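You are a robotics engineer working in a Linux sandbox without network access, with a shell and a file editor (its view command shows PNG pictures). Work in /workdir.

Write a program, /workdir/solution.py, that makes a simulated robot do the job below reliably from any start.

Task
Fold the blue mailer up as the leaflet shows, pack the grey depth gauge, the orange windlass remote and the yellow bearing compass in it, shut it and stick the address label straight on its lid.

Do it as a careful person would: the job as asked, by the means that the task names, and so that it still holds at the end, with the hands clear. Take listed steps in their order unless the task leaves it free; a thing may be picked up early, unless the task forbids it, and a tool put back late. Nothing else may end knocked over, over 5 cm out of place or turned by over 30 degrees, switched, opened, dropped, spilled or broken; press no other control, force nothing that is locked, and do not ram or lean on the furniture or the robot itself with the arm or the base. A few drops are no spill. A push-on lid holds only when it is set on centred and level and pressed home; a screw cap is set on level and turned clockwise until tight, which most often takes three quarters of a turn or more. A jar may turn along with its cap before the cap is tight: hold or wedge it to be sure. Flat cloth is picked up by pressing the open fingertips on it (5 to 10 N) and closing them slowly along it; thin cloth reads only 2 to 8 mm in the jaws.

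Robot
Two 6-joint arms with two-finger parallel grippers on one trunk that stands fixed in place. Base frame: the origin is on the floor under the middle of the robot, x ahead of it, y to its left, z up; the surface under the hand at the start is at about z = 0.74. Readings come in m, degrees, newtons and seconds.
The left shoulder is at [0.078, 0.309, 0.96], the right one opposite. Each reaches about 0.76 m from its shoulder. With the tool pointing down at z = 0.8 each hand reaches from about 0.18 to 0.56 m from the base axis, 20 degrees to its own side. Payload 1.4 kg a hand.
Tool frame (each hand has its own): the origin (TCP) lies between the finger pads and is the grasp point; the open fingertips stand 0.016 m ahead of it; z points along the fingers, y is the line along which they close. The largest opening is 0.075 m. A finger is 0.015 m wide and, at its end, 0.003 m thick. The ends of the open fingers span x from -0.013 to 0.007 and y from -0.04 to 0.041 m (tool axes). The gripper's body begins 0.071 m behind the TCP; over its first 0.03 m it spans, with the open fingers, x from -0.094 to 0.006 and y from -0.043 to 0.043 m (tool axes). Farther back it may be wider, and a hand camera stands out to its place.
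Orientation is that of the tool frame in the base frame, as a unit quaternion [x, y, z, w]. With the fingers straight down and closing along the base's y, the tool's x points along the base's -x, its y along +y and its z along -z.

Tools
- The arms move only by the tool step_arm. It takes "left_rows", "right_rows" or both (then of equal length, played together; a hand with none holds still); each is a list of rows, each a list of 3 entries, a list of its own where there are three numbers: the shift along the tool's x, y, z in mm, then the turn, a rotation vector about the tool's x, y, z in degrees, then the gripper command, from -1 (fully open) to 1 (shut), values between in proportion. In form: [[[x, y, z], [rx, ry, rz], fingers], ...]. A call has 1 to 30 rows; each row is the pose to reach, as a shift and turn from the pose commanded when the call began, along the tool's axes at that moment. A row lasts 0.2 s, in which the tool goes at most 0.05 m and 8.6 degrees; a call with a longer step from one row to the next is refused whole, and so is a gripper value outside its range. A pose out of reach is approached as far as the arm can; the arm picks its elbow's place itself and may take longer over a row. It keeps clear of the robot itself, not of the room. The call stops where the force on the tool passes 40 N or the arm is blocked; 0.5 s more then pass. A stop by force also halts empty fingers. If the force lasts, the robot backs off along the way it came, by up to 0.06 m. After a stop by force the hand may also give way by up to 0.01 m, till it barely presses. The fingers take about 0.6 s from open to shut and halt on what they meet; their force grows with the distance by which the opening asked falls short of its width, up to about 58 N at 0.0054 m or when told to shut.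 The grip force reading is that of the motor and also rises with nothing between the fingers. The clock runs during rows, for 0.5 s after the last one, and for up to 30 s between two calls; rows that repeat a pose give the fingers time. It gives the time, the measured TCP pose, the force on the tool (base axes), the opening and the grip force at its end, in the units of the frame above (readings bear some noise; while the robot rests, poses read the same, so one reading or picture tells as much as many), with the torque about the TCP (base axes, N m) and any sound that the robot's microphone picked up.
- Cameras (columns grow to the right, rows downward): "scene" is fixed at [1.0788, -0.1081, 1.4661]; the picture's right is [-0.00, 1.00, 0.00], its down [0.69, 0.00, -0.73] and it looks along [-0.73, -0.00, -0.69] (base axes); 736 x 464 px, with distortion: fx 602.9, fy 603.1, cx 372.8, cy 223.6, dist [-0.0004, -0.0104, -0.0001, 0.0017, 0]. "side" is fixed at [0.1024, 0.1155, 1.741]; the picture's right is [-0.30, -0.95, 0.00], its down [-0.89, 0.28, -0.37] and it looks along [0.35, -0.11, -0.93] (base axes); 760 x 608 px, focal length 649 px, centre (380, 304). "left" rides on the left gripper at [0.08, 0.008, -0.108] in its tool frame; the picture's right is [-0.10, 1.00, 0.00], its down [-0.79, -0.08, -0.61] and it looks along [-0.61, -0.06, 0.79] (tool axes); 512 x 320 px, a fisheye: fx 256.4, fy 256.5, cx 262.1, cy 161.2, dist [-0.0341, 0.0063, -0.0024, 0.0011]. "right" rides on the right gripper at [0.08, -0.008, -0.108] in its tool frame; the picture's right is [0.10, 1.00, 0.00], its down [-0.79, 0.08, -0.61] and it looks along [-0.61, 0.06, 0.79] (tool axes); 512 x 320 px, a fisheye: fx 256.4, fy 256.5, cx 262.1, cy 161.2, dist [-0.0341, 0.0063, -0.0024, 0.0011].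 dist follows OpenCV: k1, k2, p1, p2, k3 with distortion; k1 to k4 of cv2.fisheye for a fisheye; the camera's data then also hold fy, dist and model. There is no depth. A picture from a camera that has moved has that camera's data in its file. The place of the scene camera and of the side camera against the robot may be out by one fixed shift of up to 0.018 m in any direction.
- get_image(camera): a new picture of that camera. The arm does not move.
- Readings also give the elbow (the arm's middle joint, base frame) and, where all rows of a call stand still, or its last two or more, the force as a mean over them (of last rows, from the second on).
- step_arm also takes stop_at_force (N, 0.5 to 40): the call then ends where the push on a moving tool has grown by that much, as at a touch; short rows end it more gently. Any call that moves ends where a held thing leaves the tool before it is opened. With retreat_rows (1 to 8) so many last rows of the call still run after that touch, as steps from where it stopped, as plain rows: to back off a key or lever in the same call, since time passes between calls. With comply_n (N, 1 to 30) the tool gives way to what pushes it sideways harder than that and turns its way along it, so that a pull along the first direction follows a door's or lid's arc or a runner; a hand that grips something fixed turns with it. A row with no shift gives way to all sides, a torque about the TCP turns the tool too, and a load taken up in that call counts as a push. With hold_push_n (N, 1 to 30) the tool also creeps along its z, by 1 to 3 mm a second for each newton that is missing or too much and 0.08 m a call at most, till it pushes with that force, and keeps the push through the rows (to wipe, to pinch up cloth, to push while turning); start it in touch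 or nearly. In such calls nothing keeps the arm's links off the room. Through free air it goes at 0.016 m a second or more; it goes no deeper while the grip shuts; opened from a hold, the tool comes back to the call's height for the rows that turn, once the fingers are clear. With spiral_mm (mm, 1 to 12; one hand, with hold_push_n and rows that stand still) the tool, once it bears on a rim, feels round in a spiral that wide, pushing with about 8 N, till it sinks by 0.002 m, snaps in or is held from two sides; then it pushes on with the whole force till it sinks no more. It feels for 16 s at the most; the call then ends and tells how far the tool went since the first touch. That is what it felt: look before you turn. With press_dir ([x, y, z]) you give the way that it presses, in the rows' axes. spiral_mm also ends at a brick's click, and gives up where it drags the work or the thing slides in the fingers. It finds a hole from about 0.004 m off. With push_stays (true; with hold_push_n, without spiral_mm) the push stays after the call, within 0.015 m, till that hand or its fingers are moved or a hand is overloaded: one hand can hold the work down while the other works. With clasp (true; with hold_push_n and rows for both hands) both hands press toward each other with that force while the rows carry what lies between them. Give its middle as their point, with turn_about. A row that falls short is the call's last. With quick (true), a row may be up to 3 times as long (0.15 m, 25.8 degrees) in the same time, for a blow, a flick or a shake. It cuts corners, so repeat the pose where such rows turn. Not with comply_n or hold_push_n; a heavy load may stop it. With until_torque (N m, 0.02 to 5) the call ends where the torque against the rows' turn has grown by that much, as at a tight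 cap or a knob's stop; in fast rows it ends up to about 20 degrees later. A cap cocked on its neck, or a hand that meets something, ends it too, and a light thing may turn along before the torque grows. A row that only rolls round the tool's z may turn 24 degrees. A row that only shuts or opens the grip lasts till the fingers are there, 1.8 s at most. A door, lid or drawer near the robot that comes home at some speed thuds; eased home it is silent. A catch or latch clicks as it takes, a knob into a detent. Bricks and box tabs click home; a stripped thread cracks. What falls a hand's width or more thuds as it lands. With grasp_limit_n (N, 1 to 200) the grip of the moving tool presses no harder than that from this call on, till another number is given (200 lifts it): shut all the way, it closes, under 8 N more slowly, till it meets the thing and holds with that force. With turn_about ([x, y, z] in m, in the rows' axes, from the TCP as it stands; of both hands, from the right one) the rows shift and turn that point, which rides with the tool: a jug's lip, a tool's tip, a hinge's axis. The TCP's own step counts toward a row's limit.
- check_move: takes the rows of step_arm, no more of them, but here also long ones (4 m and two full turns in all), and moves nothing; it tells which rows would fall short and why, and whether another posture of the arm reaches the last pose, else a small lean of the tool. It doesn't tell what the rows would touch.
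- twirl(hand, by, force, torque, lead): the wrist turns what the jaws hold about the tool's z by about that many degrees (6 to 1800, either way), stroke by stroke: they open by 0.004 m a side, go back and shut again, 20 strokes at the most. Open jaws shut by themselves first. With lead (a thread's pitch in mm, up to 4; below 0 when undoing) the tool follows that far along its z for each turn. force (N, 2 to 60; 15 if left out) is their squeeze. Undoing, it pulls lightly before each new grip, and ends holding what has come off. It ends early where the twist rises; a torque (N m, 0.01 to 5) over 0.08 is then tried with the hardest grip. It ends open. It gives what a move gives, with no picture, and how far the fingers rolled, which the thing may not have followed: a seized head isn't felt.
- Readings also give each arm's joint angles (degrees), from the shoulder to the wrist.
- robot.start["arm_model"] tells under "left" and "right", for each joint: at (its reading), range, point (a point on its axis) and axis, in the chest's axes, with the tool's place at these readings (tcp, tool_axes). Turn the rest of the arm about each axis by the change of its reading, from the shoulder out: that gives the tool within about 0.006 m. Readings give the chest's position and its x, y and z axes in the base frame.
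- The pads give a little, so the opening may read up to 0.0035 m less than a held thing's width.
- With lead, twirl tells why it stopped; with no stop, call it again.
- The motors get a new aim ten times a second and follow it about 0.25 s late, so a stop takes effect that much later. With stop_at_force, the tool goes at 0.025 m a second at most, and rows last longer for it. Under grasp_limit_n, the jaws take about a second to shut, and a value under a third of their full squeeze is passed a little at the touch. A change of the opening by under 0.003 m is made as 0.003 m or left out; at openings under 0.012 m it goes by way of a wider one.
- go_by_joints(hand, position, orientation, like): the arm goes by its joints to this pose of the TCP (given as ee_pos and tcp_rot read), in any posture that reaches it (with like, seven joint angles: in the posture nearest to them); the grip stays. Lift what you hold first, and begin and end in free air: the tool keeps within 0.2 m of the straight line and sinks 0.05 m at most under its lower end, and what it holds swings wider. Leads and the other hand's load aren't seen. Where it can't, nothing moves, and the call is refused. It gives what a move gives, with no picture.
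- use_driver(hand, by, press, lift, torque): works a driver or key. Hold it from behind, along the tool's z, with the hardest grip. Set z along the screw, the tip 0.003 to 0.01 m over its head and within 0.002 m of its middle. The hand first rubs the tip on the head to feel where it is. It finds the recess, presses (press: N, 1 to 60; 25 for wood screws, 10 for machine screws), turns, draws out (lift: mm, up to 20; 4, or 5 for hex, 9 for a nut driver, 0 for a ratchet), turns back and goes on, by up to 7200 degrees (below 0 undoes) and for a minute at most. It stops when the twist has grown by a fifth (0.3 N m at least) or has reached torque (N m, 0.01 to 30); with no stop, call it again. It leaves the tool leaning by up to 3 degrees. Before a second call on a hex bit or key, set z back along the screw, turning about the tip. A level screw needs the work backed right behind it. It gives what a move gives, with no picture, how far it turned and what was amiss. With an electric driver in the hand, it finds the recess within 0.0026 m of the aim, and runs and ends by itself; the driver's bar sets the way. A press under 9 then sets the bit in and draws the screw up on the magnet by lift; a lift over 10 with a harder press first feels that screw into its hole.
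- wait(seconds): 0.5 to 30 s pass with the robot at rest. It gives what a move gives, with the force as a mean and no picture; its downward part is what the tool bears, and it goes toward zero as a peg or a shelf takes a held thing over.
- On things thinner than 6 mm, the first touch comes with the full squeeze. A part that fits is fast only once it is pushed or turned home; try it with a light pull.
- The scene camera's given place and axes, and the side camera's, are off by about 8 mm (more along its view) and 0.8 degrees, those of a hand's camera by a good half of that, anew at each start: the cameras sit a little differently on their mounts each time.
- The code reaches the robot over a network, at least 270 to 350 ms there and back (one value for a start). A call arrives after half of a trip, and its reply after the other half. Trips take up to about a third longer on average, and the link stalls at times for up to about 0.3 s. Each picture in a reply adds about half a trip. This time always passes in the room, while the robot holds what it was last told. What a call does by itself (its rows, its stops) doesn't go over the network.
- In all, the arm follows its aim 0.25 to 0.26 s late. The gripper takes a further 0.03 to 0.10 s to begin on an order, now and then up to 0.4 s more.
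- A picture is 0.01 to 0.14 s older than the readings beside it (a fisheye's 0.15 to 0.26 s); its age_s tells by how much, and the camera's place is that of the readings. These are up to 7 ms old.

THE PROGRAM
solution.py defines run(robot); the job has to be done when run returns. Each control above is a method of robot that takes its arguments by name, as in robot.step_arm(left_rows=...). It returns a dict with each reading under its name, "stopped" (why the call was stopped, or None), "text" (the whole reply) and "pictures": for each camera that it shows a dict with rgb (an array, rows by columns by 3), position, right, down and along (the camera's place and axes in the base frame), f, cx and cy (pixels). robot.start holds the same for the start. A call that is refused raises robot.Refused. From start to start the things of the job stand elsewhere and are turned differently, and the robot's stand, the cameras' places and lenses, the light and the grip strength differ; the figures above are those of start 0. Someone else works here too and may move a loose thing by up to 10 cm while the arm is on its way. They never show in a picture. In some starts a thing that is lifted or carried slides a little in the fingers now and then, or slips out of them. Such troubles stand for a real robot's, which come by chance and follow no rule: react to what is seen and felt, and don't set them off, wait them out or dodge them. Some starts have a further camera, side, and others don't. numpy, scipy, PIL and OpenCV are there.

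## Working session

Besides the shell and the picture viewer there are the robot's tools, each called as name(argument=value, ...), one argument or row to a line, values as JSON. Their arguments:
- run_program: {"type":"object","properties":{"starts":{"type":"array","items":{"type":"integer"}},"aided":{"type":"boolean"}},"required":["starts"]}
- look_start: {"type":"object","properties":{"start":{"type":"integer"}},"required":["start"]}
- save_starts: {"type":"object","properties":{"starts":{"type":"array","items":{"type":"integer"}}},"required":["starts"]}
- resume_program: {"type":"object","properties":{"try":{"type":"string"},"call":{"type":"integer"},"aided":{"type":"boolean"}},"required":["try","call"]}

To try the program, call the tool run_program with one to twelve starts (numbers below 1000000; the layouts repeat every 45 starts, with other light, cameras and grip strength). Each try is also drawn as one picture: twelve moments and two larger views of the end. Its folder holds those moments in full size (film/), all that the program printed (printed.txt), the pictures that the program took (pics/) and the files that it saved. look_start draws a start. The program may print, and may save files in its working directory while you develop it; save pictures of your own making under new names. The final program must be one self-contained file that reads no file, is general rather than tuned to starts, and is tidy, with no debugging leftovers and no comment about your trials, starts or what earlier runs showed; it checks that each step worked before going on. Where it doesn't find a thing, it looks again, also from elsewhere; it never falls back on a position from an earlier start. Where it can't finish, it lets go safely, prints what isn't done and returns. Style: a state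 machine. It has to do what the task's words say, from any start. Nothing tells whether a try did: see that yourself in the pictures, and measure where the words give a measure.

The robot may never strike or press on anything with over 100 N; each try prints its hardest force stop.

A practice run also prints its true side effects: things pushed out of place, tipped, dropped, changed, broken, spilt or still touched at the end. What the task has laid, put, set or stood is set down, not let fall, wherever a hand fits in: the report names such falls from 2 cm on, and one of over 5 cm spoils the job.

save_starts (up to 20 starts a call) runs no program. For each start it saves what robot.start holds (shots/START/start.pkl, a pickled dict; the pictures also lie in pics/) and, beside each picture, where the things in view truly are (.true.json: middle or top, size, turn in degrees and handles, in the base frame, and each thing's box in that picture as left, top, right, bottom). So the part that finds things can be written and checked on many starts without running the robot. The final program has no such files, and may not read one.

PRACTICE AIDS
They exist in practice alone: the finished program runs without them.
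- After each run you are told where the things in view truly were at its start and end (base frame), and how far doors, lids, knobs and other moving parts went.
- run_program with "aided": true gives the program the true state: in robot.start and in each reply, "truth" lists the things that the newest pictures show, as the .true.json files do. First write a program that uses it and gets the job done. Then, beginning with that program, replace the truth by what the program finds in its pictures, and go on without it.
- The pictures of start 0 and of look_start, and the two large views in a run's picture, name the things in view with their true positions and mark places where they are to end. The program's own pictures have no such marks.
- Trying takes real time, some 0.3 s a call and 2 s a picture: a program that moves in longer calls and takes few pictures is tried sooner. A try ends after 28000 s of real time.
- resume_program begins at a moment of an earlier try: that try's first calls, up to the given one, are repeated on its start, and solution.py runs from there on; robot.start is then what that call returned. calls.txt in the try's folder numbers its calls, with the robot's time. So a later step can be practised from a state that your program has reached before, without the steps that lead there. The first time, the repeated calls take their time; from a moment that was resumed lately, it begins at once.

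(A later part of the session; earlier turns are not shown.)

```bash
cd /workdir/dev; cat p50_work.py
```

```text
# ---------------------------------------------------------------- moving about and watching the mailer

def level_doubt(place, metres, degrees):
    return free_twists(place[:3, 3], (metres, metres, 0), (0, 0, degrees))


def merit(margins, liking):
    least = margins.min(-1)
    return np.minimum(least, 0.9) + 0.3 * np.clip(margins, -3, 1.6).mean(-1) + liking * np.clip(least + 0.5, 0, 1)


class Manoeuvre:
    """Named lists of steps, and further margins and a liking by which to choose among such manoeuvres.

    snug is by how much less than the usual margin it may come near the card, and alone is how many of its steps
    are over before the other hand comes to help.
    """

    def __init__(self, margins=(), liking=0.0, snug=0.0, alone=0, **parts):
        self.parts, self.margins, self.liking, self.snug, self.alone = parts, margins, liking, snug, alone

    def __getitem__(self, name):
        return self.parts[name]

    @property
    def steps(self):
        """The steps that are to be checked for room."""
        return [step for part in self.parts.values() for step in part if step.card is not None]


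class Errand:
    """What a hand is to do: build makes the manoeuvre from numbers within bounds, for the things as then known."""

    def __init__(self, hand, build, bounds, numbers=None, margin=None):
        self.hand, self.build, self.bounds, self.numbers, self.margin = hand, build, bounds, numbers, margin

    def __call__(self):
        return self.build(*self.numbers)


class Workplace:
    """The robot, the room and the mailer as they are known, and the ways to move among them and look again."""

    def __init__(self, robot):
        self.motion = Motion(robot)
        self.arms = self.motion.arms
        self.eyes = Eyes(self.motion)
        self.room = Room()
        self.random = np.random.default_rng(0)
        self.mailer = None

    def posture(self, hand):
        arm = self.arms[hand]
        return Posture(arm, arm.joints_at(arm.goal), max(arm.opening, arm.grip), arm.load)

    def sweep(self, errand, around=None):
        """All the room that an arm takes on an errand, as one posture; or else only so much room around its fingers."""
        manoeuvre = errand()
        arm, steps = self.arms[errand.hand], manoeuvre.steps[manoeuvre.alone:]
        posture = Posture(arm, np.array([arm.true.solve(step.pose)[0] for step in steps]),
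                          np.array([step.opening for step in steps]))
        keep = [0] if around else np.r_[0:len(FINGERS):3, len(FINGERS):posture.balls.shape[1]]
        posture.balls, posture.told = (balls[:, keep].reshape(-1, 4) + (0, 0, 0, around or 0) for balls in (posture.balls, posture.told))
        return posture

    def margins(self, hand, manoeuvre, other=None, moved=np.eye(4)):
        """[try, margin]: the least margins of a stack of manoeuvres, were they moved along with the mailer."""
        arm, steps = self.arms[hand], [step.moved(moved) for step in manoeuvre.steps]
        solved = [arm.true.solve(step.pose) for step in steps]
        reach = np.min([np.minimum(joint_margin(joints) + 4, stretch - 3) for joints, stretch in solved], 0) / 10
        least = np.full(reach.shape + (6,), 2.0)
        least[:, 0] = reach
        near = reach >= min(0, np.median(reach))
        least[~near, 1:], moved = -3, np.broadcast_to(moved, reach.shape + (4, 4))[near]
        for step, (joints, _) in zip(steps, solved):
            load = step.yielding(arm.true.frames(joints))
            posture = Posture(arm, joints[near], np.broadcast_to(step.opening, reach.shape)[near], load[near])
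            least[near] = np.minimum(least[near], self.room.margins(posture, step.card.frames(), other, step.touch, moved))
        least[:, 5] += manoeuvre.snug
        return np.column_stack([least] + [np.broadcast_to(margin, reach.shape) for margin in manoeuvre.margins])

    def plan(self, errand, other=None):
        """The errand with its best numbers and its least margin; other is the posture to keep clear of."""
        def rate(tries):
            manoeuvre = errand.build(*tries.T)
            return merit(self.margins(errand.hand, manoeuvre, other), manoeuvre.liking)

        best = optimise(rate, *zip(*errand.bounds), self.random)[0]
        return Errand(errand.hand, errand.build, errand.bounds, best,
                      self.margins(errand.hand, errand.build(*best[:, None]), other).min())

    def travel(self, hand, pose, opening, held=None, settle=True):
        """Takes a hand through free air to a pose; held is what it carries, as balls in the tool's frame."""
        arm = self.arms[hand]
        if arm.adrift:
            self.motion.anchor(hand)
        way, angle = apart(arm.meant, pose)
        if way > 0.12 or angle > 25:
            arm.seen = np.zeros(6)
        route = self.room.route(arm, arm.true.solve(pose)[0], max(opening, arm.opening), self.mailer.frames(),
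                                self.posture(OTHER[hand]), held)
        if route is None:
            raise Setback(f'no free way for the {hand} hand')
        self.motion.move(hand, [Step(arm.true.tool(joints), opening) for joints in route])
        if settle:
            self.motion.settle([hand])

    @staticmethod
    def berth(hand):
        """Where a hand waits, its camera toward the mailer."""
        return frame(leaning(-70 * SIDE[hand], 0, -10), (0.31, 0.36 * SIDE[hand], 0.97))

    def parked(self, hand):
        return Posture(self.arms[hand], self.arms[hand].true.solve(self.berth(hand))[0], OPEN)

    def park(self, hand):
        arm = self.arms[hand]
        if apart(arm.meant, self.berth(hand))[0] > 0.02:
            self.travel(hand, self.berth(hand), arm.grip if arm.grip > 0.005 else 0.02, settle=False)

    def gaze(self, hand, point, worth):
        """A view from where a hand's camera looks at a point, if there is room; worth rates the views that it could have."""
        arm = self.arms[hand]
        yaw, about_x, about_y, distance, up = self.random.uniform((-180, -50, -50, 0.17, 36), (180, 50, 40, 0.34, 58), (2000, 5)).T
        rotation = leaning(yaw, about_x, about_y)
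        way = turned(rotation, turned(turn(Y, -up), Z))
        poses = tool_at(rotation, point - scaled(way, distance), CAMERA)
        margins = self.margins(hand, Manoeuvre(hover=[Step(poses, 0.03, card=self.mailer)]), self.posture(OTHER[hand])).min(1)
        poses = poses[(margins > 1.2) & (way[:, 2] < -0.4)][:50]
        if len(poses):
            ways = abs(arm.true.solve(poses)[0] - arm.joints).sum(1)
            best = np.argmax([worth(self.eyes.imagine(hand, pose)) for pose in poses] * (1 - ways / 1500))
            self.travel(hand, poses[best], 0.03, settle=False)
        return self.eyes.view(hand)

    def behold(self, hand, point, bearing=-Z):
        """A view of a point that nothing of the mailer hides, if it can be along the given bearing."""
        card = self.mailer.frames()
        return self.gaze(hand, point, lambda view: (2 + unit(point - view.eye) @ bearing) * (
            1 if first_hits(card, point + 0.005 * Z, view.eye[None])[0][0] > 1 else 0.1))

    def look(self, views, metres=0.003, degrees=1.0, doubts=(), ranges=()):
        """Fits the mailer to the views. It is taken to be that near to where it was, and its folds within their doubts;
        but it may have been moved farther, and the folds that have ranges may be anywhere within them."""
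        doubts = dict.fromkeys(NAMES[1:], 0.7) | dict.fromkeys(ranges, 7) | dict(doubts)

        def fitted(mailer, wider=1.0):
            return Fit(mailer, views, level_doubt(mailer.place, wider * metres, wider * degrees), doubts)

        fit = fitted(self.mailer)
        if fit.quality < 0.6:
            other = fitted(seek(views, self.mailer, 0.12, 40, {}, self.random), 2)
            fit = other if other.quality > fit.quality + 0.1 else fit
        if len(ranges) > 2:
            other = fitted(seek(views, fit.mailer, 0.003, 1, ranges, self.random))
            fit = other if other.score > fit.score + 20 else fit
        for name, (low, high) in dict(ranges).items():
            first = fit.mailer.folds[name]
            others = [fitted(fit.mailer.folded({name: angle})) for angle in np.arange(low, high + 1, 19) if abs(angle - first) > 9]
            fit = max([fit] + [other for other in others if other.shows(name) and other.score > fit.score + 20],
                      key=lambda other: other.score)
        if fit.quality < 0.35:
            raise Setback('the mailer is not where it was')
        self.eyes.learn(fit)
        self.mailer = fit.mailer.folded({name: self.mailer.folds[name] for name in ranges if not fit.shows(name)})
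        return fit

    def measure(self, hands, ranges):
        """Finds the angles of creases within their ranges, from further places where the first views do not tell."""
        views = self.eyes.views(hands[0], 'scene')
        for attempt in range(2 + len(ranges)):
            fit = self.look(views, 0.005, 2, ranges=ranges)
            unclear = [name for name in ranges if not fit.shows(name)]
            if not unclear or attempt > len(ranges):
                return unclear
            name, frames = unclear[attempt % len(unclear)], self.mailer.frames()
            flap = Flap(self.mailer, name)
            views.append(self.gaze(hands[attempt % len(hands)], flap.point(flap.middle, flap.length / 2), lambda view: (
                insight(view, frames, name) * min(min(size(view.eye - old.eye), 0.15) for old in views))))

    def sights_of(self, hand, count):
        """Joint angles from which a hand's camera looks at the blank."""
        yaw, about_x, about_y, u, v, height = self.random.uniform(
            (-180, -45, -40, -0.08, -0.06, 0.18), (180, 45, 35, 0.16, 0.14, 0.3), (60 * count, 6)).T
        rotation = leaning(yaw, about_x, about_y)
        gaze = turned(rotation, (-0.61, 0, 0.79))
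        eye = carry(self.mailer.place, vector(u, SIDE[hand] * v, 0)) + scaled(gaze, height / gaze[:, 2])
        joints, stretch = self.arms[hand].true.solve(tool_at(rotation, eye, CAMERA))
        good = (gaze[:, 2] < -0.6) & (rotation[:, 2, 2] < -0.6) & (np.minimum(joint_margin(joints), stretch) > 8)
        return joints[good][:count]

    def next_sights(self, seen):
        """For both hands at once: the sights most unlike those so far that a straight move leads to."""
        card, choices = self.mailer.frames(), []
        starts = {hand: arm.joints_at(arm.goal) for hand, arm in self.arms.items()}
        for pair in zip(*(self.sights_of(hand, 400) for hand in SIDE)):
            ends = dict(zip(SIDE, pair))
            postures = {hand: Posture(self.arms[hand], np.linspace(starts[hand], ends[hand], 16), OPEN) for hand in SIDE}
            margins = np.min([self.room.margins(postures[hand], card, postures[OTHER[hand]])[:, 1:].min(1)
                              for hand in SIDE], 0)
            if margins[-1] > 1.6 and margins.min() > min(1.6, margins[0] - 0.1):
                novelty = sum(min([80.0] + [size(ends[hand] - old[hand]) for old in seen]) for hand in SIDE)
                choices.append((novelty - 0.25 * max(abs(ends[hand] - starts[hand]).sum() for hand in SIDE), ends))
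                if len(choices) == 6:
                    break
        if not choices:
            raise Setback('no free place to look at the blank from')
        return max(choices, key=lambda choice: choice[0])[1]

    def find_blank(self):
        """Finds the flat blank with the fixed cameras, and keeps the hands well away from what stands round it."""
        views = self.eyes.views(*self.eyes.fixed)
        place = search(views, BLANK, TABLE, 0.006, 4)[0]
        fit = Fit(Mailer(place), views, level_doubt(place, 0.012, 2.5), {})
        if fit.quality < 0.35:
            raise Setback('the flat mailer is not to be seen')
        self.mailer, middle = fit.mailer, on_table(spot_of(fit.mailer.place) * (1, 1, 0))
        self.room.add('leaflet', middle @ shift(0.32, 0, 0) @ LEAFLET_BOX, (0.1, 0.35, 0.16))
        self.room.add('board', middle, (0.5, 0.2, 0.015))
        self.room.add('basket', middle @ shift(0.15, 0.5, 0), (0.35, 0.32, 0.1))
        self.room.add('feeder', middle @ shift(0.15, -0.42, 0), (0.35, 0.26, 0.09))

    def calibrate(self):
        """Looks at the flat blank from many sides with both hands, to learn where the hands truly are."""
        before, seen, views = self.eyes.view('scene'), [], []
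        for _ in range(8):
            seen.append(self.next_sights(seen))
            try:
                self.motion.play({hand: [Step(arm.true.tool(seen[-1][hand]), OPEN)] * 2 for hand, arm in self.arms.items()},
                                 speed=0.035)
            except Setback:
                for hand in SIDE:
                    self.motion.anchor(hand)
            views += self.eyes.views(*SIDE)
        for hand in SIDE:
            self.park(hand)
        views += self.eyes.views(*self.eyes.fixed)
        first, after = Fit(self.mailer, [before], np.zeros((6, 0)), {}, rounds=11).views[0], copy.copy(self.eyes.last['scene'])
        after.pose, after.slack = first.pose, first.slack[:, :0]
        fit = Fit(self.mailer, [after], level_doubt(self.mailer.place, 0.02, 4), {}, rounds=11)
        way, angle = apart(self.mailer.place, fit.mailer.place)
        if len(fit.matched) > 30 and (way > 0.005 or angle > 1.5 or fit.quality < 0.35):
            raise Setback('the blank has moved')
        self.mailer = Mailer(self.eyes.calibrate(self.mailer.place, views + [before]))
```

```bash
cd /workdir/dev; cat p55_flap.py
```

```text
# ---------------------------------------------------------------- ways to fold a flap
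# Each of these builds a manoeuvre from a few numbers, or a stack of manoeuvres from arrays of them.

FINGER_RIM = np.array([(x, side * np.interp(-z, (-0.016, 0, 0.03, 0.055), (0.0025, 0.004, 0.012, 0.022)), z)
                       for z in np.arange(TIP, -0.05, -0.003) for x in (0.007, z - 0.021) for side in (1, -1)])
CREASE_MOMENTS, TABLE_FRICTION = (0.6, 1.1), 0.6


def depth_inside(name, points, way=None):
    """How far points of the flat blank lie inside a panel, or how far it is from them to its outline along a way."""
    bounds = BOUNDS[NAMES.index(name)]
    bounds = bounds[size(bounds[:, :2]) > 0]
    depths = bounds[:, 2] - points[..., :2] @ bounds[:, :2].T
    if way is not None:
        depths = depths / np.maximum(way[..., :2] @ bounds[:, :2].T, 0.01)
    return depths.min(-1)


class Flap:
    """A panel's own frame: x runs out from its crease, y along the crease, z out of its inner face."""

    def __init__(self, mailer, name):
        _, point, axis, outline = PANELS[name]
        self.flat = frame(np.array([cross(Z, axis), -axis, Z]).T, point)
        self.frame, self.name = mailer.panel(name) @ self.flat, name
        self.axes, self.run = self.frame[:3, :3], -axis.sum()
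        own = (outline - point[:2]) @ self.flat[:2, :2]
        self.length, self.moment = own[:, 0].max(), CREASE_MOMENTS[abs(axis).argmax()] * np.ptp(own[:, 1])
        self.middle = self.run * own[:, 1].mean()

    def point(self, along, out, up=0.0):
        """along is the blank's u or v, whichever runs along the crease."""
        return carry(self.frame, vector(out, self.run * along, up))

    def folding(self, degrees):
        """The motion of the flap when it is folded further."""
        return hinge(self.frame[:3, 3], -self.axes[:, 1], degrees)

    def inside(self, along, out, way=None):
        return depth_inside(self.name, carry(self.flat, vector(out, self.run * along, 0)),
                            None if way is None else turned(self.flat, way))


def corner(lean):
    """The x of the fingertip's corner that leads when the tool leans about its y."""
    return 0.0005 - 0.0055 * np.tanh(lean / 3)


def sign(x):
    return np.where(x < 0, -1.0, 1.0)


def backed_off(pose, distance):
    return pose @ shift(0, 0, -distance)


def edge_pinch(mailer, name, along, flip, lean, top):
    """Lifts a flap by top degrees: one fingertip bears down on its crease while the other squeezes its edge."""
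    flap, flip, press, rest = Flap(mailer.folded({name: 0}), name), sign(flip), 17, mailer.folds[name]
    span = flap.length * math.cos(math.radians(rest)) + 0.004
    touch = [n for n in NAMES if CARRIED[NAMES.index(n), NAMES.index(name)]]

    def step(angle=0, out=0.0, tilt=0, height=0.0, force=0.0, share=0.0, told=None, card=None, opening=span):
        rotation = flap.axes @ turn(Y, math.degrees(CARD / span) + tilt) @ leaning(-90 * flip, 0, lean)
        foot = flap.point(along, opening - 0.005 + out, height - CARD / 2)
        pose = flap.folding(angle) @ tool_at(rotation, foot, vector(corner(lean), flip * opening / 2, TIP))
        at = carry(pose, vector(corner(lean), flip * opening * (share - 0.5), TIP))
        return Step(pose, opening, -force * Z, at, card, touch, told)

    if rest < 3:
        hover = step(0, 0.005, 3, 0.015, card=mailer)
        land = [step(0, 0.005, 3), step(0, 0.005, 3, 0, 2, 1), step(0, -0.001, 3, 0, 0.5, 1), step(force=3, share=0.5),
                step(force=press, share=0.15, card=mailer)]
    else:
        wide = min(span + 0.01, OPEN)
        hover = step(height=0.015 + flap.length * math.sin(math.radians(rest)), card=mailer, opening=wide)
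        land = [step(0, 0, -2, 0.002, opening=wide), step(0, 0, -2, 0.002, press, card=mailer, opening=wide)]
    return Manoeuvre(
        liking=top / 60 - (lean / 50) ** 2, hover=[hover], land=land,
        squeeze=[step(force=press, share=0.15 * (rest < 3), told=span / 2)] * 3,
        lift=[step(top * k / 12, force=press, told=span / 2, card=mailer if k % 6 == 0 else None) for k in range(1, 13)],
        leave=[step(top, force=press / 2, told=OPEN), step(top, told=OPEN, card=mailer),
               step(top, height=0.035 + 0.6 * flap.length * math.sin(math.radians(rest)), told=OPEN, card=mailer)])


def springs_to(top):
    """Where a crease comes to rest after it was held at top degrees for a while."""
    return 0.59 * top - 4


def bending(mailer, *legs):
    """The mailer's states on the way through these folds, each with the share of its full moment that each crease has."""
    rest, most, now, states = dict(mailer.folds), dict(mailer.folds), mailer.folds, []
    for leg in legs:
        count = 1 + int(max(abs(angle - now[name]) for name, angle in leg.items()) / 24)
        for share in np.arange(1, count + 1) / count:
            state = mailer.folded(now | {name: now[name] + share * (angle - now[name]) for name, angle in leg.items()})
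            for name, angle in state.folds.items():
                most[name] = max(most[name], angle)
                rest[name] = min(max(rest[name], springs_to(most[name])), angle)
                state.efforts[name] = (angle - rest[name]) / 42
            states.append(state)
        now = states[-1].folds
    return states


def crank(mailer, name, creases, fold, ease, press, along, out, slant, flip, gap=0.022):
    """Takes a flap by its faces and leads it through the states of fold and of ease, bearing down meanwhile.

    creases are those that bend, from the flap inward; the last one takes the downward push.
    """
    first, touch, heading = Flap(mailer, name), [name], turn(Z, slant)
    depth = np.clip(first.inside(along, out, heading[..., 0]), 0, 0.06)
    held = tool_at(heading @ turn(Y, 90) @ leaning(90 * sign(flip)), vector(out, first.run * along, 0))

    def step(state, loaded=True, opening=CARD, told=0, back=0.0):
        pose = Flap(state, name).frame @ backed_off(held, back)
        if not loaded:
            return Step(pose, opening, card=state, touch=touch, told=told)
        outer, root = Flap(state, creases[0]), Flap(state, creases[-1])
        at, foot = (f.point((pose[..., :3, 3] - f.frame[:3, 3]) @ f.axes[:, 1] * f.run, 0) for f in (outer, root))
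        own, inner = (state.efforts[f.name] * f.moment for f in (outer, root))
        down = -press * max(state.efforts.values()) * Z
        return Step(pose, opening, (inner - own) / root.length * root.axes[:, 2] + down, at, state, touch, told,
                    cross(foot - at, down) - own * outer.axes[:, 1])

    last = (fold + ease)[-1]
    return Manoeuvre(
        margins=[(first.inside(along, out) - 0.008) / 0.005, (0.045 - depth) / 0.015],
        hover=[Step(first.frame @ backed_off(held, depth + 0.014), gap, card=mailer)],
        enter=[step(mailer, False, gap, gap)], shut=[Step(first.frame @ held, CARD, told=0)] * 2,
        work=[step(state) for state in fold], ease=[step(state) for state in ease],
        leave=[step(last, False, gap, gap, back) for back in (0, 0, depth + 0.016)])


def bearing(flap, rotation, along, depth, clear=0.0):
    """The pose in which the shut fingers bear on a flap's edge or outer face, where they touch, and a margin."""
    local = flap.axes.T @ rotation
    past = local[..., 2, 2] < 0
    down = unit(vector(np.where(past, local[..., 0, 2], -1), 0, local[..., 2, 2] * past))
    away = vector(np.maximum(-down[..., 2], 1e-3), 0, np.minimum(down[..., 0], -0.05))
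    tip = vector(flap.length, flap.run * along, 0) + scaled(down, depth)
    rim = (FINGER_RIM - (0, 0, TIP)) @ np.swapaxes(local, -1, -2) + tip[..., None, :]
    needed = np.minimum((-CARD / 2 - rim[..., 2]) / away[..., 2:], (flap.length - rim[..., 0]) / away[..., :1]).max(-1)
    pose = flap.frame @ tool_at(local, tip + scaled(away, needed + clear))
    contact = flap.point(along, flap.length - depth * np.clip(local[..., 2, 2] * 4, 0, 1))
    return pose, contact, np.minimum((-away[..., 2] - 0.3) / 0.35, (0.02 - needed) / 0.008)


def crease_force(state, name, crease, contact):
    """The force at a point of a panel that just bends a crease."""
    flap, root = Flap(state, name), Flap(state, crease)
    lever = (contact - root.frame[:3, 3]) @ flap.axes[:, 0]
    return scaled(flap.axes[:, 2], root.moment / np.maximum(lever, 0.02))


def push(states, name, along, depth, *angles):
    """Folds a flap through the states with the shut fingers; angles are those of the tool at the start and end.

    The front wall grows stiffer toward the end, where it bends its flat ears back against the side walls.
    """
    begin, end, touch, margins = np.array(angles[:3]), np.array(angles[3:]), [name], []
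    folds = [state.folds[name] for state in states]

    def step(state, clear=0.0, effort=0.0):
        share = (state.folds[name] - folds[0]) / (max(folds) - folds[0])
        rotation = states[0].place[:3, :3] @ leaning(*(begin + share * (end - begin)))
        pose, contact, margin = bearing(Flap(state, name), rotation, along, depth, clear)
        margins.append(margin)
        return Step(pose, 0, effort * crease_force(state, name, name, contact), contact, state, touch)

    enter, leave = step(states[0], 0.006), step(states[-1], 0.008)
    fold = [step(state, 0, min(1, (angle - folds[0]) / 28) + (name == 'front') * max(0, angle - 135) / 7)
            for state, angle in zip(states[:-1], folds)]
    ease = [step(state, 0, (state.folds[name] - folds[-1]) / (max(folds) - folds[-1]))
            for state in states[-3::-1] if state.folds[name] > folds[-1]]
    return Manoeuvre(
        margins=[np.min(margins, 0)], liking=-(abs(end - begin).sum(0) / 300) ** 2,
        hover=[Step(backed_off(enter.pose, depth + 0.014), 0, card=states[0], touch=touch)], enter=[enter], fold=fold,
        leave=ease + [leave, Step(backed_off(leave.pose, depth + 0.016), 0, card=states[-1], touch=touch)])


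def roll(mailer, side, along, depth, yaw, first_tilt, first_lean, lean, seat):
    """Raises a side wall by its inner wall, rolls that over the ears and presses its tabs home with the palm."""
    outer, top, inner = touch = [side + part for part in (' outer', ' top', ' inner')]
    flip, margins, base = SIDE[side], [], Flap(mailer.folded({outer: 0}), outer)
    rest, out, tilt = np.array([mailer.folds[name] for name in touch]), 0.04, 26

    def state(folds):
        return mailer.folded(dict(zip(touch, np.maximum(folds, rest))))

    def raising(folds, share, effort, clear=0.0):
        card = state(folds)
        rotation = (base.axes @ turn(Y, first_tilt + share * (tilt - first_tilt))
                    @ leaning(-90 * flip + yaw * (1 - share), 0, first_lean + share * (lean - first_lean)))
        flap = Flap(card, inner)
        pose, contact, margin = bearing(flap, rotation, along, depth + share * (flap.length - out - depth), clear)
        margins.append(margin)
        return Step(pose, 0, effort * crease_force(card, inner, outer, contact), contact, card, touch)

    def rolling(folds, tilt, opening=None, crease=inner, told=None):
        card = state(folds)
        rotation = base.axes @ turn(Y, tilt) @ leaning(-90 * flip, 0, lean)
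        contact = Flap(card, inner).point(along, out, -CARD / 2 - 0.0015)
        force = crease_force(card, inner, crease, contact)
        if opening is None:
            opening = (CARD / 2 - (contact - base.frame[:3, 3]) @ base.axes[:, 0]) / math.cos(math.radians(tilt)) - 0.0015
            force = force * Z
        pose = tool_at(rotation, contact, vector(corner(lean), -flip * (opening / 2 + 0.0015), TIP))
        return Step(pose, opening, force, contact, card, touch, told)

    def seating(above, force=0.0, cant=0.0, opening=0.016, card=None):
        ridge = base.point(seat, -0.0034, 0.0685 + above)
        pose = tool_at(base.axes @ turn(Y, -cant) @ leaning(-90 * flip, 0, -46), ridge, (0.006, 0, -0.071))
        return Step(pose, opening, -force * Z, ridge, card, touch)

    enter, home = raising((0, 0, 0), 0, 0, 0.006), state((90, 90, 90))
    lift = [raising(folds, share, effort) for folds, share, effort in (
        ((0, 0, 0), 0, 0), ((7, 3, rest[2] + 4), 0.1, 0.7), ((18, 6, rest[2] + 8), 0.25, 1), ((32, 8, 28), 0.5, 1),
        ((48, 8, 30), 0.8, 1), ((64, 8, 30), 1, 1))]
    return Manoeuvre(
        margins=[np.min(margins, 0)], liking=-((lean + 25) / 60) ** 2 - (yaw / 90) ** 2, snug=0.6,
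        hover=[Step(backed_off(enter.pose, depth + 0.014), 0, card=mailer, touch=touch)], enter=[enter], lift=lift,
        spread=[rolling((66, 8, 30), tilt, opening, outer) for opening in np.linspace(0, OPEN, 6)],
        stand=[rolling(folds, tilt, OPEN, outer) for folds in ((80, 8, 30), (90, 10, 36), (90, 10, 48))],
        over=[rolling((90, 10, 62), tilt, OPEN), rolling((90, 10, 76), tilt, 0.064), rolling((90, 10, 88), tilt)],
        down=[rolling(folds, less) for folds, less in (((90, 10, 102), 22), ((90, 14, 116), 17), ((90, 26, 122), 11),
                                                        ((90, 42, 122), 4))],
        lean=[seating(0.014, card=home), seating(0.01, 0, 7)],
        seat=[seating(0.003, 4, 8), seating(0, 12, 8), seating(0, 20, 8, card=home)],
        rock=[step for force, cant, gap in ((22, 13, 0.016), (22, 15, 0.016), (22, 17, 0.016), (28, 15, 0.016), (22, 13, 0.012),
                                            (12, 17, 0.016), (22, 22, 0.018), (32, 13, 0.014))
              for step in (seating(0, force, 5, 0.021), seating(0, force, 5, gap), seating(0, force, cant, gap))],
        leave=[seating(0.006), seating(0.006, opening=0.024), seating(0.075, opening=0.024, card=home)])


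def bear_down(states, pushes, press, u, v, yaw, lean, opening):
    """Holds the mailer down with both fingertips on one of the panels that lie flat through all the states.

    Only the friction under the fingertips keeps the worker's pushes from swivelling the mailer about them.
    """
    flat = np.all([state.frames()[:, 2, 2] > 0.99 for state in states], 0)
    panels = [name for name in ('floor', 'back', 'lid', 'left outer', 'right outer') if flat[NAMES.index(name)]]
    pose = states[0].place @ tool_at(leaning(yaw, 0, lean), vector(u, v, CARD), vector(corner(lean), 0, TIP))
    across = scaled(turned(turn(Z, yaw), Y)[..., :2], opening / 2 + 0.002)
    tips = vector(u, v) + np.array([across, -across])
    inside = np.max([depth_inside(name, tips).min(0) for name in panels], 0)
    swivel = np.max([abs(cross(step.at - pose[..., :3, 3], step.force)[..., 2] + step.moment[2])
                     for step in pushes if step.force[2] > -0.7 * size(step.force)], 0, initial=0)
    return Manoeuvre(
        margins=[(inside - 0.003) / 0.006, 2 - 2 * swivel / (TABLE_FRICTION * press * opening / 2)], liking=-0.1 * (abs(v) > 0.1),
        hover=[Step(shift(0, 0, 0.025) @ pose, opening, card=states[0])], enter=[Step(pose, opening)], shut=[],
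        work=[Step(pose, opening, -press * Z, card=state, touch=panels) for state in states],
        leave=[Step(pose, opening), Step(shift(0, 0, 0.025) @ pose, opening, card=states[-1])])


def wall_grip(states, side, press, along, depth, lean, flip):
    """Takes the mailer by a finished wall, and carries it or holds it down through the states."""
    first, last = states[0], states[-1]
    if side == 'front':
        touch, thick, yaw, spot = [side], CARD, 0, vector(-0.0625, along, 0.07 - depth)
    else:
        touch = [side + part for part in (' outer', ' top', ' inner', ' front ear', ' back ear')]
        thick, yaw, spot = 0.0095, 90, vector(along, SIDE[side] * 0.1, 0.07 - depth)
    held = tool_at(leaning(yaw + 90 * sign(flip), 0, lean), spot)

    def step(card, opening=thick, told=0, up=0.0, down=0.0):
        return Step(card.place @ shift(0, 0, up) @ held, opening, -down * Z, None, card, touch, told)

    return Manoeuvre(
        liking=-(lean / 60) ** 2,
        hover=[step(first, 0.03, 0.03, depth + 0.02)], enter=[step(first, 0.03, 0.03)], shut=[step(first)] * 2,
        work=[step(state, down=press) for state in states],
        leave=[step(last), step(last, 0.03, 0.03), step(last, 0.03, 0.03), step(last, 0.03, 0.03, depth + 0.02)])


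def stroke(mailer, name, crease, top, end, press, *grip, gap=0.022):
    """Cranks a crease to top degrees by a flap, and eases it back to end."""
    states = bending(mailer, {crease: top}, {crease: end})
    count = 1 + int(np.argmax([state.folds[crease] for state in states]))
    return crank(mailer, name, [crease], states[:count], states[count:], press, *grip, gap=gap)
```

```bash
cd /workdir/dev; cat p60_hands.py
```

```text
# ---------------------------------------------------------------- choosing hands and places, and doing the folds

ROOMY, TIGHT = 0.7, 0.45
EITHER = (-1, 1)
ANY_LEAN = [(-180, 180), (-50, 50), (-45, 45)]
BACK_EAR_GRIP = [(0.08, 0.115), (0.02, 0.047), (-90, 120), EITHER]
WALL_GRIP = [(-0.042, 0.03), (0.022, 0.045), (-46, 46), EITHER]
FRONT_GRIP = [(-0.08, 0.08), (0.022, 0.04), (-46, 46), EITHER]
ROLL = [(-0.018, 0.018), (0.012, 0.02), (-40, 40), (10, 60), (-40, 40), (-46, 20), (-0.042, -0.015)]


def card_balls(mailer):
    """The mailer's cut edges as balls in its own frame."""
    index = np.flatnonzero(SAMPLE_CUT & ~SAMPLE_SLIT)[::2]
    points = carry(mailer.at(np.eye(4)).frames()[SAMPLE_PANEL[index]], vector(*SAMPLE_PLACE[index].T, CARD / 2))
    return vector(*points.T, CARD / 2)


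def hands_for(name):
    """Both hands, first the one on that panel's side."""
    return ('left', 'right') if name.startswith('left') else ('right', 'left')


def either(hands, build, bounds):
    """The options to do one errand with one of these hands."""
    return [[Errand(hand, build, bounds)] for hand in hands]


class Hands(Workplace):
    """Plans manoeuvres and carries them out.

    An option is a list of errands: the first is to be done now, the others must be possible at the same place.
    """

    def __init__(self, robot):
        super().__init__(robot)
        self.wish = None        # the spot where the mailer had best lie
        self.cramped = False    # whether the last errand found no room, so that another spot is to be tried
        self.locked = []        # the side walls whose tabs are home
        self.unsure = {}        # ranges of the folds that were worked on and are not yet measured
        self.letting_go = None  # the hand that holds the mailer, and its steps to leave it
        self.carrier = None     # the hand that carries an item or the label

    def bearing_down(self, press=15):
        """Makes the errands on which the other hand could hold the mailer still for a worker."""
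        def hold(worker):
            pushes = worker().steps
            folds = [step.card.folds for step in pushes][::-2]

            def states():
                return [self.mailer] + [self.mailer.folded(state) for state in folds[::-1]]

            hand = OTHER[worker.hand]
            if not self.locked:
                return [Errand(hand, lambda *p: bear_down(states(), pushes, press, *p), [
                    (-0.05, 0.06 if self.mailer.folds['back'] > 3 else 0.24), (-0.16, 0.16), (-180, 180), (-40, 40), (0.035, 0.07)])]
            side = hand if hand in self.locked else self.locked[0]
            return [Errand(hand, lambda *p: wall_grip(states(), side, 12, *p), WALL_GRIP),
                    Errand(hand, lambda *p: wall_grip(states(), 'front', 10, *p), FRONT_GRIP)][:len(self.locked)]
        return hold

    def roomiest(self, errands, other, enough=ROOMY):
        """The plan for the first of the errands that has room, else the best one."""
        plans = []
        for errand in errands:
            plans.append(self.plan(errand, other))
            if plans[-1].margin > enough:
                break
        return max(plans, key=lambda plan: plan.margin)

    def team(self, errand, hold):
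        """The least margin and the plans of a worker and its helper, who take turns to make room for each other."""
        teams, other = [], None
        for attempt in range(3):
            worker = self.plan(errand, other)
            if worker.margin < 0 and other is None:
                return worker.margin, worker, None
            helper = self.roomiest(hold(worker), self.sweep(worker))
            teams.append((min(worker.margin, helper.margin), worker, helper))
            if helper.margin > min(teams[0][1].margin - 0.01, ROOMY) and worker.margin > min(teams[0][1].margin - 0.15, ROOMY):
                break
            other = self.sweep(self.roomiest(hold(worker), self.sweep(worker, 0.08)) if attempt == 0 else helper)
        return max(teams, key=lambda team: team[0])

    def choose(self, options, hold=None):
        """The least margin, the errand and the helper's errand of the first option that has room, else of the best."""
        best = (-np.inf,)
        for errand, *others in options:
            if hold:
                margin, worker, helper = self.team(errand, hold)
            else:
                worker, helper = self.plan(errand, self.parked(OTHER[errand.hand])), None
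                margin = worker.margin
            margin = min([margin] + [self.plan(other).margin for other in others if margin > 0])
            best = max(best, (margin, worker, helper), key=lambda choice: choice[0])
            if margin > ROOMY:
                break
        return best

    def station(self, errands):
        """The errands' least margin with the mailer at the spot that suits them best, and that spot."""
        balls, back, start = card_balls(self.mailer), inverse(self.mailer.place), spot_of(self.mailer.place)
        cuts = np.cumsum([3] + [len(errand.bounds) for errand in errands[:-1]])
        lack = min(self.room.gaps(moved_balls(self.mailer.place, balls)).min(), 0)

        def margins(tries):
            spots, *numbers = np.split(tries, cuts, 1)
            places, halfway = on_table(spots), on_table((spots + start) / 2)
            return np.column_stack(
                [self.room.gaps(moved_balls(places, balls)).min(1) / 0.008,
                 (self.room.gaps(moved_balls(halfway, balls)).min(1) - lack) / 0.008 + 1.5]
                + [self.margins(errand.hand, errand.build(*own.T), None, places @ back) for errand, own in zip(errands, numbers)])

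        wish = self.wish + self.cramped * self.random.uniform(-1, 1, 3) * (0.04, 0.05, 25)
        bounds = [(0.26, 0.44), (wish[1] - 0.12, wish[1] + 0.1), (-35, 30)]
        best = optimise(lambda tries: merit(margins(tries), -size((tries[:, :3] - wish) / (0.15, 0.5, 80))),
                        *zip(*bounds + [bound for errand in errands for bound in errand.bounds]), self.random, 360, 8)[0]
        return margins(best[None]).min(), best[:3]

    def way_to(self, spot):
        """Places through which the mailer can slide to a spot, or None."""
        balls, start, share = card_balls(self.mailer), spot_of(self.mailer.place), np.linspace(0, 1, 13)[:, None]

        def places(bends):
            bulge = bends[..., None, :3] * (1 - share) + bends[..., None, 3:] * share
            return on_table(start + share * (spot - start) + 4 * share * (1 - share) * bulge * (0.05, 0.05, 20))

        ends = self.room.gaps(moved_balls(on_table([start, spot]), balls)).min(1)
        wanted = np.minimum(0.006, np.minimum(ends[0] + 0.01 * share, ends[1] + 0.01 * (1 - share)))[:, 0]

        def lack(bends):
            return np.maximum(wanted - self.room.gaps(moved_balls(places(bends), balls)).min(-1), 0).max(-1)

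        bends = np.zeros(6)
        if lack(bends) > 0.001:
            bends = optimise(lambda tries: -lack(tries) - 0.0005 * size(tries), [-1] * 6, [1] * 6, self.random, 60, 6)[0]
        return list(places(bends)[2::2]) if lack(bends) < 0.005 else None

    def handles(self):
        """The standing flaps by which the mailer can be slid before it has a finished wall."""
        return [side + ' back ear' for side in ('right', 'left') if 65 < self.mailer.folds[side + ' back ear'] < 110]

    def slide(self, spot):
        """Slides the mailer to a spot, by a finished wall or else by a standing ear; tells whether it could."""
        way = self.way_to(spot)
        if way is None:
            return False

        def states():
            raised = [shift(0, 0, 0.002) @ place for place in [self.mailer.place] + way]
            return [self.mailer] + [self.mailer.at(place) for place in raised + way[-1:]]

        options = [option for side in self.locked for option in either(
            hands_for(side), lambda *p, side=side: wall_grip(states(), side, 0, *p), WALL_GRIP)]
        options = options or [option for name in self.handles() for option in either(
            hands_for(name), lambda *p, name=name: crank(self.mailer, name, [name], states(), [], 0, *p), BACK_EAR_GRIP)]
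        margin, worker, _ = self.choose(options)
        if margin < 0.15:
            return False
        self.park(OTHER[worker.hand])
        steps = self.arrive(worker)
        self.grasp(worker.hand, steps)
        self.motion.move(worker.hand, steps['work'][:-1], speed=0.012, rate=3)
        self.motion.settle([worker.hand])
        self.mailer = steps['work'][-1].card
        self.motion.move(worker.hand, steps['work'][-1:] + steps['leave'], speed=0.015, slips=3)
        self.look(self.eyes.views(worker.hand, 'scene'), 0.007, 3)
        return True

    def prepare(self, options, hold=None):
        """Plans an errand and its helper, if need be after sliding the mailer to where there is room for them."""
        margin, worker, helper = self.choose(options, hold)
        if margin < TIGHT and (self.locked or self.handles()) and self.mailer.folds['lid'] < 60:
            stations = []
            for errands in options:
                stations.append(self.station(errands))
                if stations[-1][0] > ROOMY:
                    break
            for better, spot in sorted(stations, key=lambda station: -station[0]):
                if better > margin + 0.1 and self.slide(spot):
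                    margin, worker, helper = self.choose(options, hold)
                    break
        self.cramped = margin < 0.05
        if self.cramped:
            raise Setback('there is no room for the hands')
        return worker, helper

    def arrive(self, errand, doubts=(), held=None):
        """Takes a hand to the start of its errand, looks at the mailer again, and gives the manoeuvre."""
        first, before = errand()['hover'][0], self.mailer.place
        self.travel(errand.hand, first.pose, first.told, held)
        self.look(self.eyes.views(errand.hand, 'scene'), doubts=doubts)
        way, angle = apart(before, self.mailer.place)
        if way > 0.012 or angle > 5:
            raise Setback('the mailer has moved')
        steps = errand()
        self.motion.move(errand.hand, steps['hover'])
        self.motion.settle([errand.hand])
        return steps

    def grasp(self, hand, steps, force=25, thinnest=0.001):
        self.motion.move(hand, steps['enter'], speed=0.012)
        for limit in sorted({25, force}) if steps['shut'] else ():
            self.motion.move(hand, steps['shut'], grasp_limit_n=limit)
            if self.arms[hand].opening < thinnest:
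                raise Setback('the fingers hold nothing')

    def begin(self, options, hold=None, doubts=()):
        """Plans one of the options, sets the helper on if it has one, and takes the worker to its start."""
        worker, helper = self.prepare(options, hold)
        self.park(worker.hand if helper else OTHER[worker.hand])
        if helper:
            steps = self.arrive(helper)
            self.grasp(helper.hand, steps)
            self.motion.move(helper.hand, steps['work'][-1], speed=0.008)
            self.letting_go = helper.hand, steps['leave']
        return worker, self.arrive(worker, doubts)

    def let_go(self):
        if self.letting_go:
            (hand, steps), self.letting_go = self.letting_go, None
            self.motion.move(hand, steps, speed=0.015, slips=3)

    def verify(self, hand, expected):
        """Lets go of the mailer and measures the folds that were worked on."""
        self.mailer = self.mailer.folded(expected)
        self.let_go()
        self.measure((hand, OTHER[hand]), self.unsure)
        self.unsure = {}

    def withdraw(self, hand):
        """Frees a hand from whatever it was doing."""
        arm, card = self.arms[hand], self.mailer.frames()
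        pose, squeezing = arm.pose, arm.grip < arm.opening - 0.0008
        opening = min(arm.opening + 0.018, OPEN) if squeezing else arm.opening

        def margin(tool):
            posture = Posture(arm, arm.true.solve(tool)[0], opening)
            return min(self.room.margins(posture, card, self.posture(OTHER[hand])).min(), 1.3)

        if squeezing or arm.load.any() or margin(pose) < 1.3:
            ways = [unit(Z * up - pose[:3, 2]) for up in (0, 0.6, 3)]
            away = max((shift(*(0.045 * way)) @ pose for way in ways), key=margin)
            self.motion.move(hand, [Step(pose, opening)] * 2 + [Step(away, opening)], speed=0.012, slips=3)

    def recover(self):
        """After a setback: takes the hands away and looks how things stand."""
        if self.mailer is None:
            return
        helper, self.letting_go = self.letting_go and self.letting_go[0], None
        free = sorted((hand for hand in SIDE if hand != self.carrier), key=lambda hand: hand == helper)
        for hand in free:
            self.withdraw(hand)
        for hand in free:
            self.park(hand)
        if self.eyes.calibrated:
            middle = carry(self.mailer.place, 0.03 * Z)
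            self.look([self.behold(free[self.random.integers(len(free))], middle), self.eyes.view('scene')], 0.01, 4,
                      ranges=self.unsure)
            self.measure(free, self.unsure)
            self.unsure = {}

    def pinch(self, name, along):
        """Creases a flat flap, so that its edge stands off the table."""
        worker, steps = self.begin(self.pinching(name, along))
        hand, rest = worker.hand, self.mailer.folds[name]
        self.unsure = {name: (0, 40)}
        self.motion.move(hand, steps['land'], speed=0.006)
        self.motion.move(hand, steps['squeeze'], grasp_limit_n=8)
        for part in (steps['lift'][:4], steps['lift'][4:]):
            self.motion.move(hand, part, grasp_limit_n=8, rate=3)
        caught = self.arms[hand].opening > 1.5 * steps['lift'][0].told
        self.motion.wait(10 if caught else 0.5)
        self.motion.move(hand, steps['leave'], grasp_limit_n=200, slips=3)
        self.verify(hand, {name: 0.6 * (rest + worker.numbers[3]) - 7 if caught else rest})

    def pinching(self, name, along):
        return either(hands_for(name), lambda *p: edge_pinch(self.mailer, name, *p), [along, EITHER, (-35, 35), (31, 50)])

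    def push_over(self, name, along, top, press):
        """Pushes a creased flap far over, so that it springs back to upright."""
        def states():
            angles = [angle for angle in (35, 55, 75, 95, 115, 130, 139) if self.mailer.folds[name] + 5 < angle < top - 3]
            return [self.mailer] + [self.mailer.folded({name: angle}) for angle in angles + [top, 0.595 * top]]

        worker, steps = self.begin(either(hands_for(name), lambda *p: push(states(), name, *p), [along, (0.016, 0.022)] + 2 * ANY_LEAN),
                                   self.bearing_down(press), {name: 3})
        hand, ears = worker.hand, [side + ' front ear' for side in SIDE if name == 'front']
        self.unsure = {name: (0, 105)} | dict.fromkeys(ears, (-25, -5))
        self.motion.move(hand, steps['enter'], speed=0.012)
        boost = self.motion.bear(hand, steps['fold'], speed=0.008)
        self.motion.follow({hand: [steps['fold'][-1].boosted(boost)]}, speed=0.008)
        self.motion.wait(12)
        self.motion.move(hand, [step.boosted(min(boost, 1)) for step in steps['leave']], speed=0.015)
        self.verify(hand, {name: 0.595 * top} | dict.fromkeys(ears, -14))

    def cranking(self, name, crease, tops, bounds, hands, end=None, gap=0.022):
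        """The options to crank a crease by a flap. A flap that leads another crease is held a little farther in,
        because card that is bent back does not spring back."""
        def build(top, *grip):
            mailer = self.mailer.folded({name: self.mailer.folds[name] + 7 * (name != crease)})
            return stroke(mailer, name, crease, top, springs_to(top) if end is None else end, 5 * (name != crease), *grip, gap=gap)

        return [option for top in tops for option in either(hands, lambda *p, top=top: build(top, *p), bounds)]

    def crank_over(self, crease, options, doubts, force=200):
        worker, steps = self.begin(options, self.bearing_down(), doubts)
        hand, top = worker.hand, steps['work'][-1].card.folds[crease]
        self.grasp(hand, steps, force)
        self.unsure = {crease: (-20, 110)}
        self.motion.move(hand, steps['work'])
        self.motion.wait(10)
        self.motion.move(hand, steps['ease'] + steps['leave'], speed=0.02, slips=3)
        self.verify(hand, {crease: top if top < self.mailer.folds[crease] else max(0.59 * top - 2, self.mailer.folds[crease])})

    def squeeze_over(self, name, top):
        """Folds a wing far over against the lid, so that it springs back to square."""
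        def build(*p):
            return squeeze([self.mailer] + bending(self.mailer, {name: top}, {name: springs_to(top)}), name, *p)

        worker, steps = self.begin(either(hands_for(name), build, [(0.185, 0.215), (0.04, 0.048), (-75, 75), (0, 25), EITHER]),
                                   self.bearing_down(), {name: 3, 'lid': 3})
        hand, count = worker.hand, 1 + int(np.argmax([step.card.folds[name] for step in steps['fold']]))
        self.unsure = {name: (30, 110)}
        self.motion.move(hand, steps['enter'], speed=0.012)
        self.motion.move(hand, steps['fold'][:count], speed=0.008, slips=3, grasp_limit_n=200)
        self.motion.wait(10)
        self.motion.move(hand, steps['fold'][count:] + steps['leave'], speed=0.012, slips=3)
        self.verify(hand, {name: 0.58 * top})

    def rolling(self, side, folds=()):
        return Errand(side, lambda *p: roll(self.mailer.folded(dict(folds)), side, *p), ROLL)

    def roll_in(self, side, steps):
        """Rolls a side wall in and rocks the palm on it till its tabs click."""
        self.unsure |= {side + ' outer': (0, 90), side + ' top': (0, 90), side + ' inner': (0, 122)}
        self.motion.move(side, steps['enter'], speed=0.012, grasp_limit_n=200)
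        for part, speed in (('lift', 0.008), ('spread', 0.004), ('stand', 0.006)):
            self.motion.move(side, steps[part], speed=speed, slips=3)
        self.motion.wait(3)
        clicks = self.motion.clicks
        for part in ('over', 'down'):
            self.motion.move(side, steps[part], speed=0.004, slips=5)
        self.mailer = self.mailer.folded({side + ' outer': 90, side + ' top': 78, side + ' inner': 102})
        self.motion.move(side, steps['lean'], speed=0.008, rate=3, slips=5)
        for step in steps['seat']:
            self.motion.move(side, step, speed=0.003, slips=5)
        for step in steps['rock']:
            if self.motion.clicks == clicks:
                self.motion.move(side, step, rate=1.5, slips=5)
        self.motion.move(side, steps['leave'], speed=0.015, slips=5)
        if self.motion.clicks == clicks:
            raise Setback(f'the tabs of the {side} wall did not click')
        self.locked.append(side)
        self.unsure = {}
        self.mailer = self.mailer.folded({side + ' front ear': 90, side + ' back ear': 90, 'front': 88.5, 'back': 89})
        self.let_go()
        self.look(self.eyes.views(*SIDE, 'scene'), 0.008, 4, {'lid': 3})
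```

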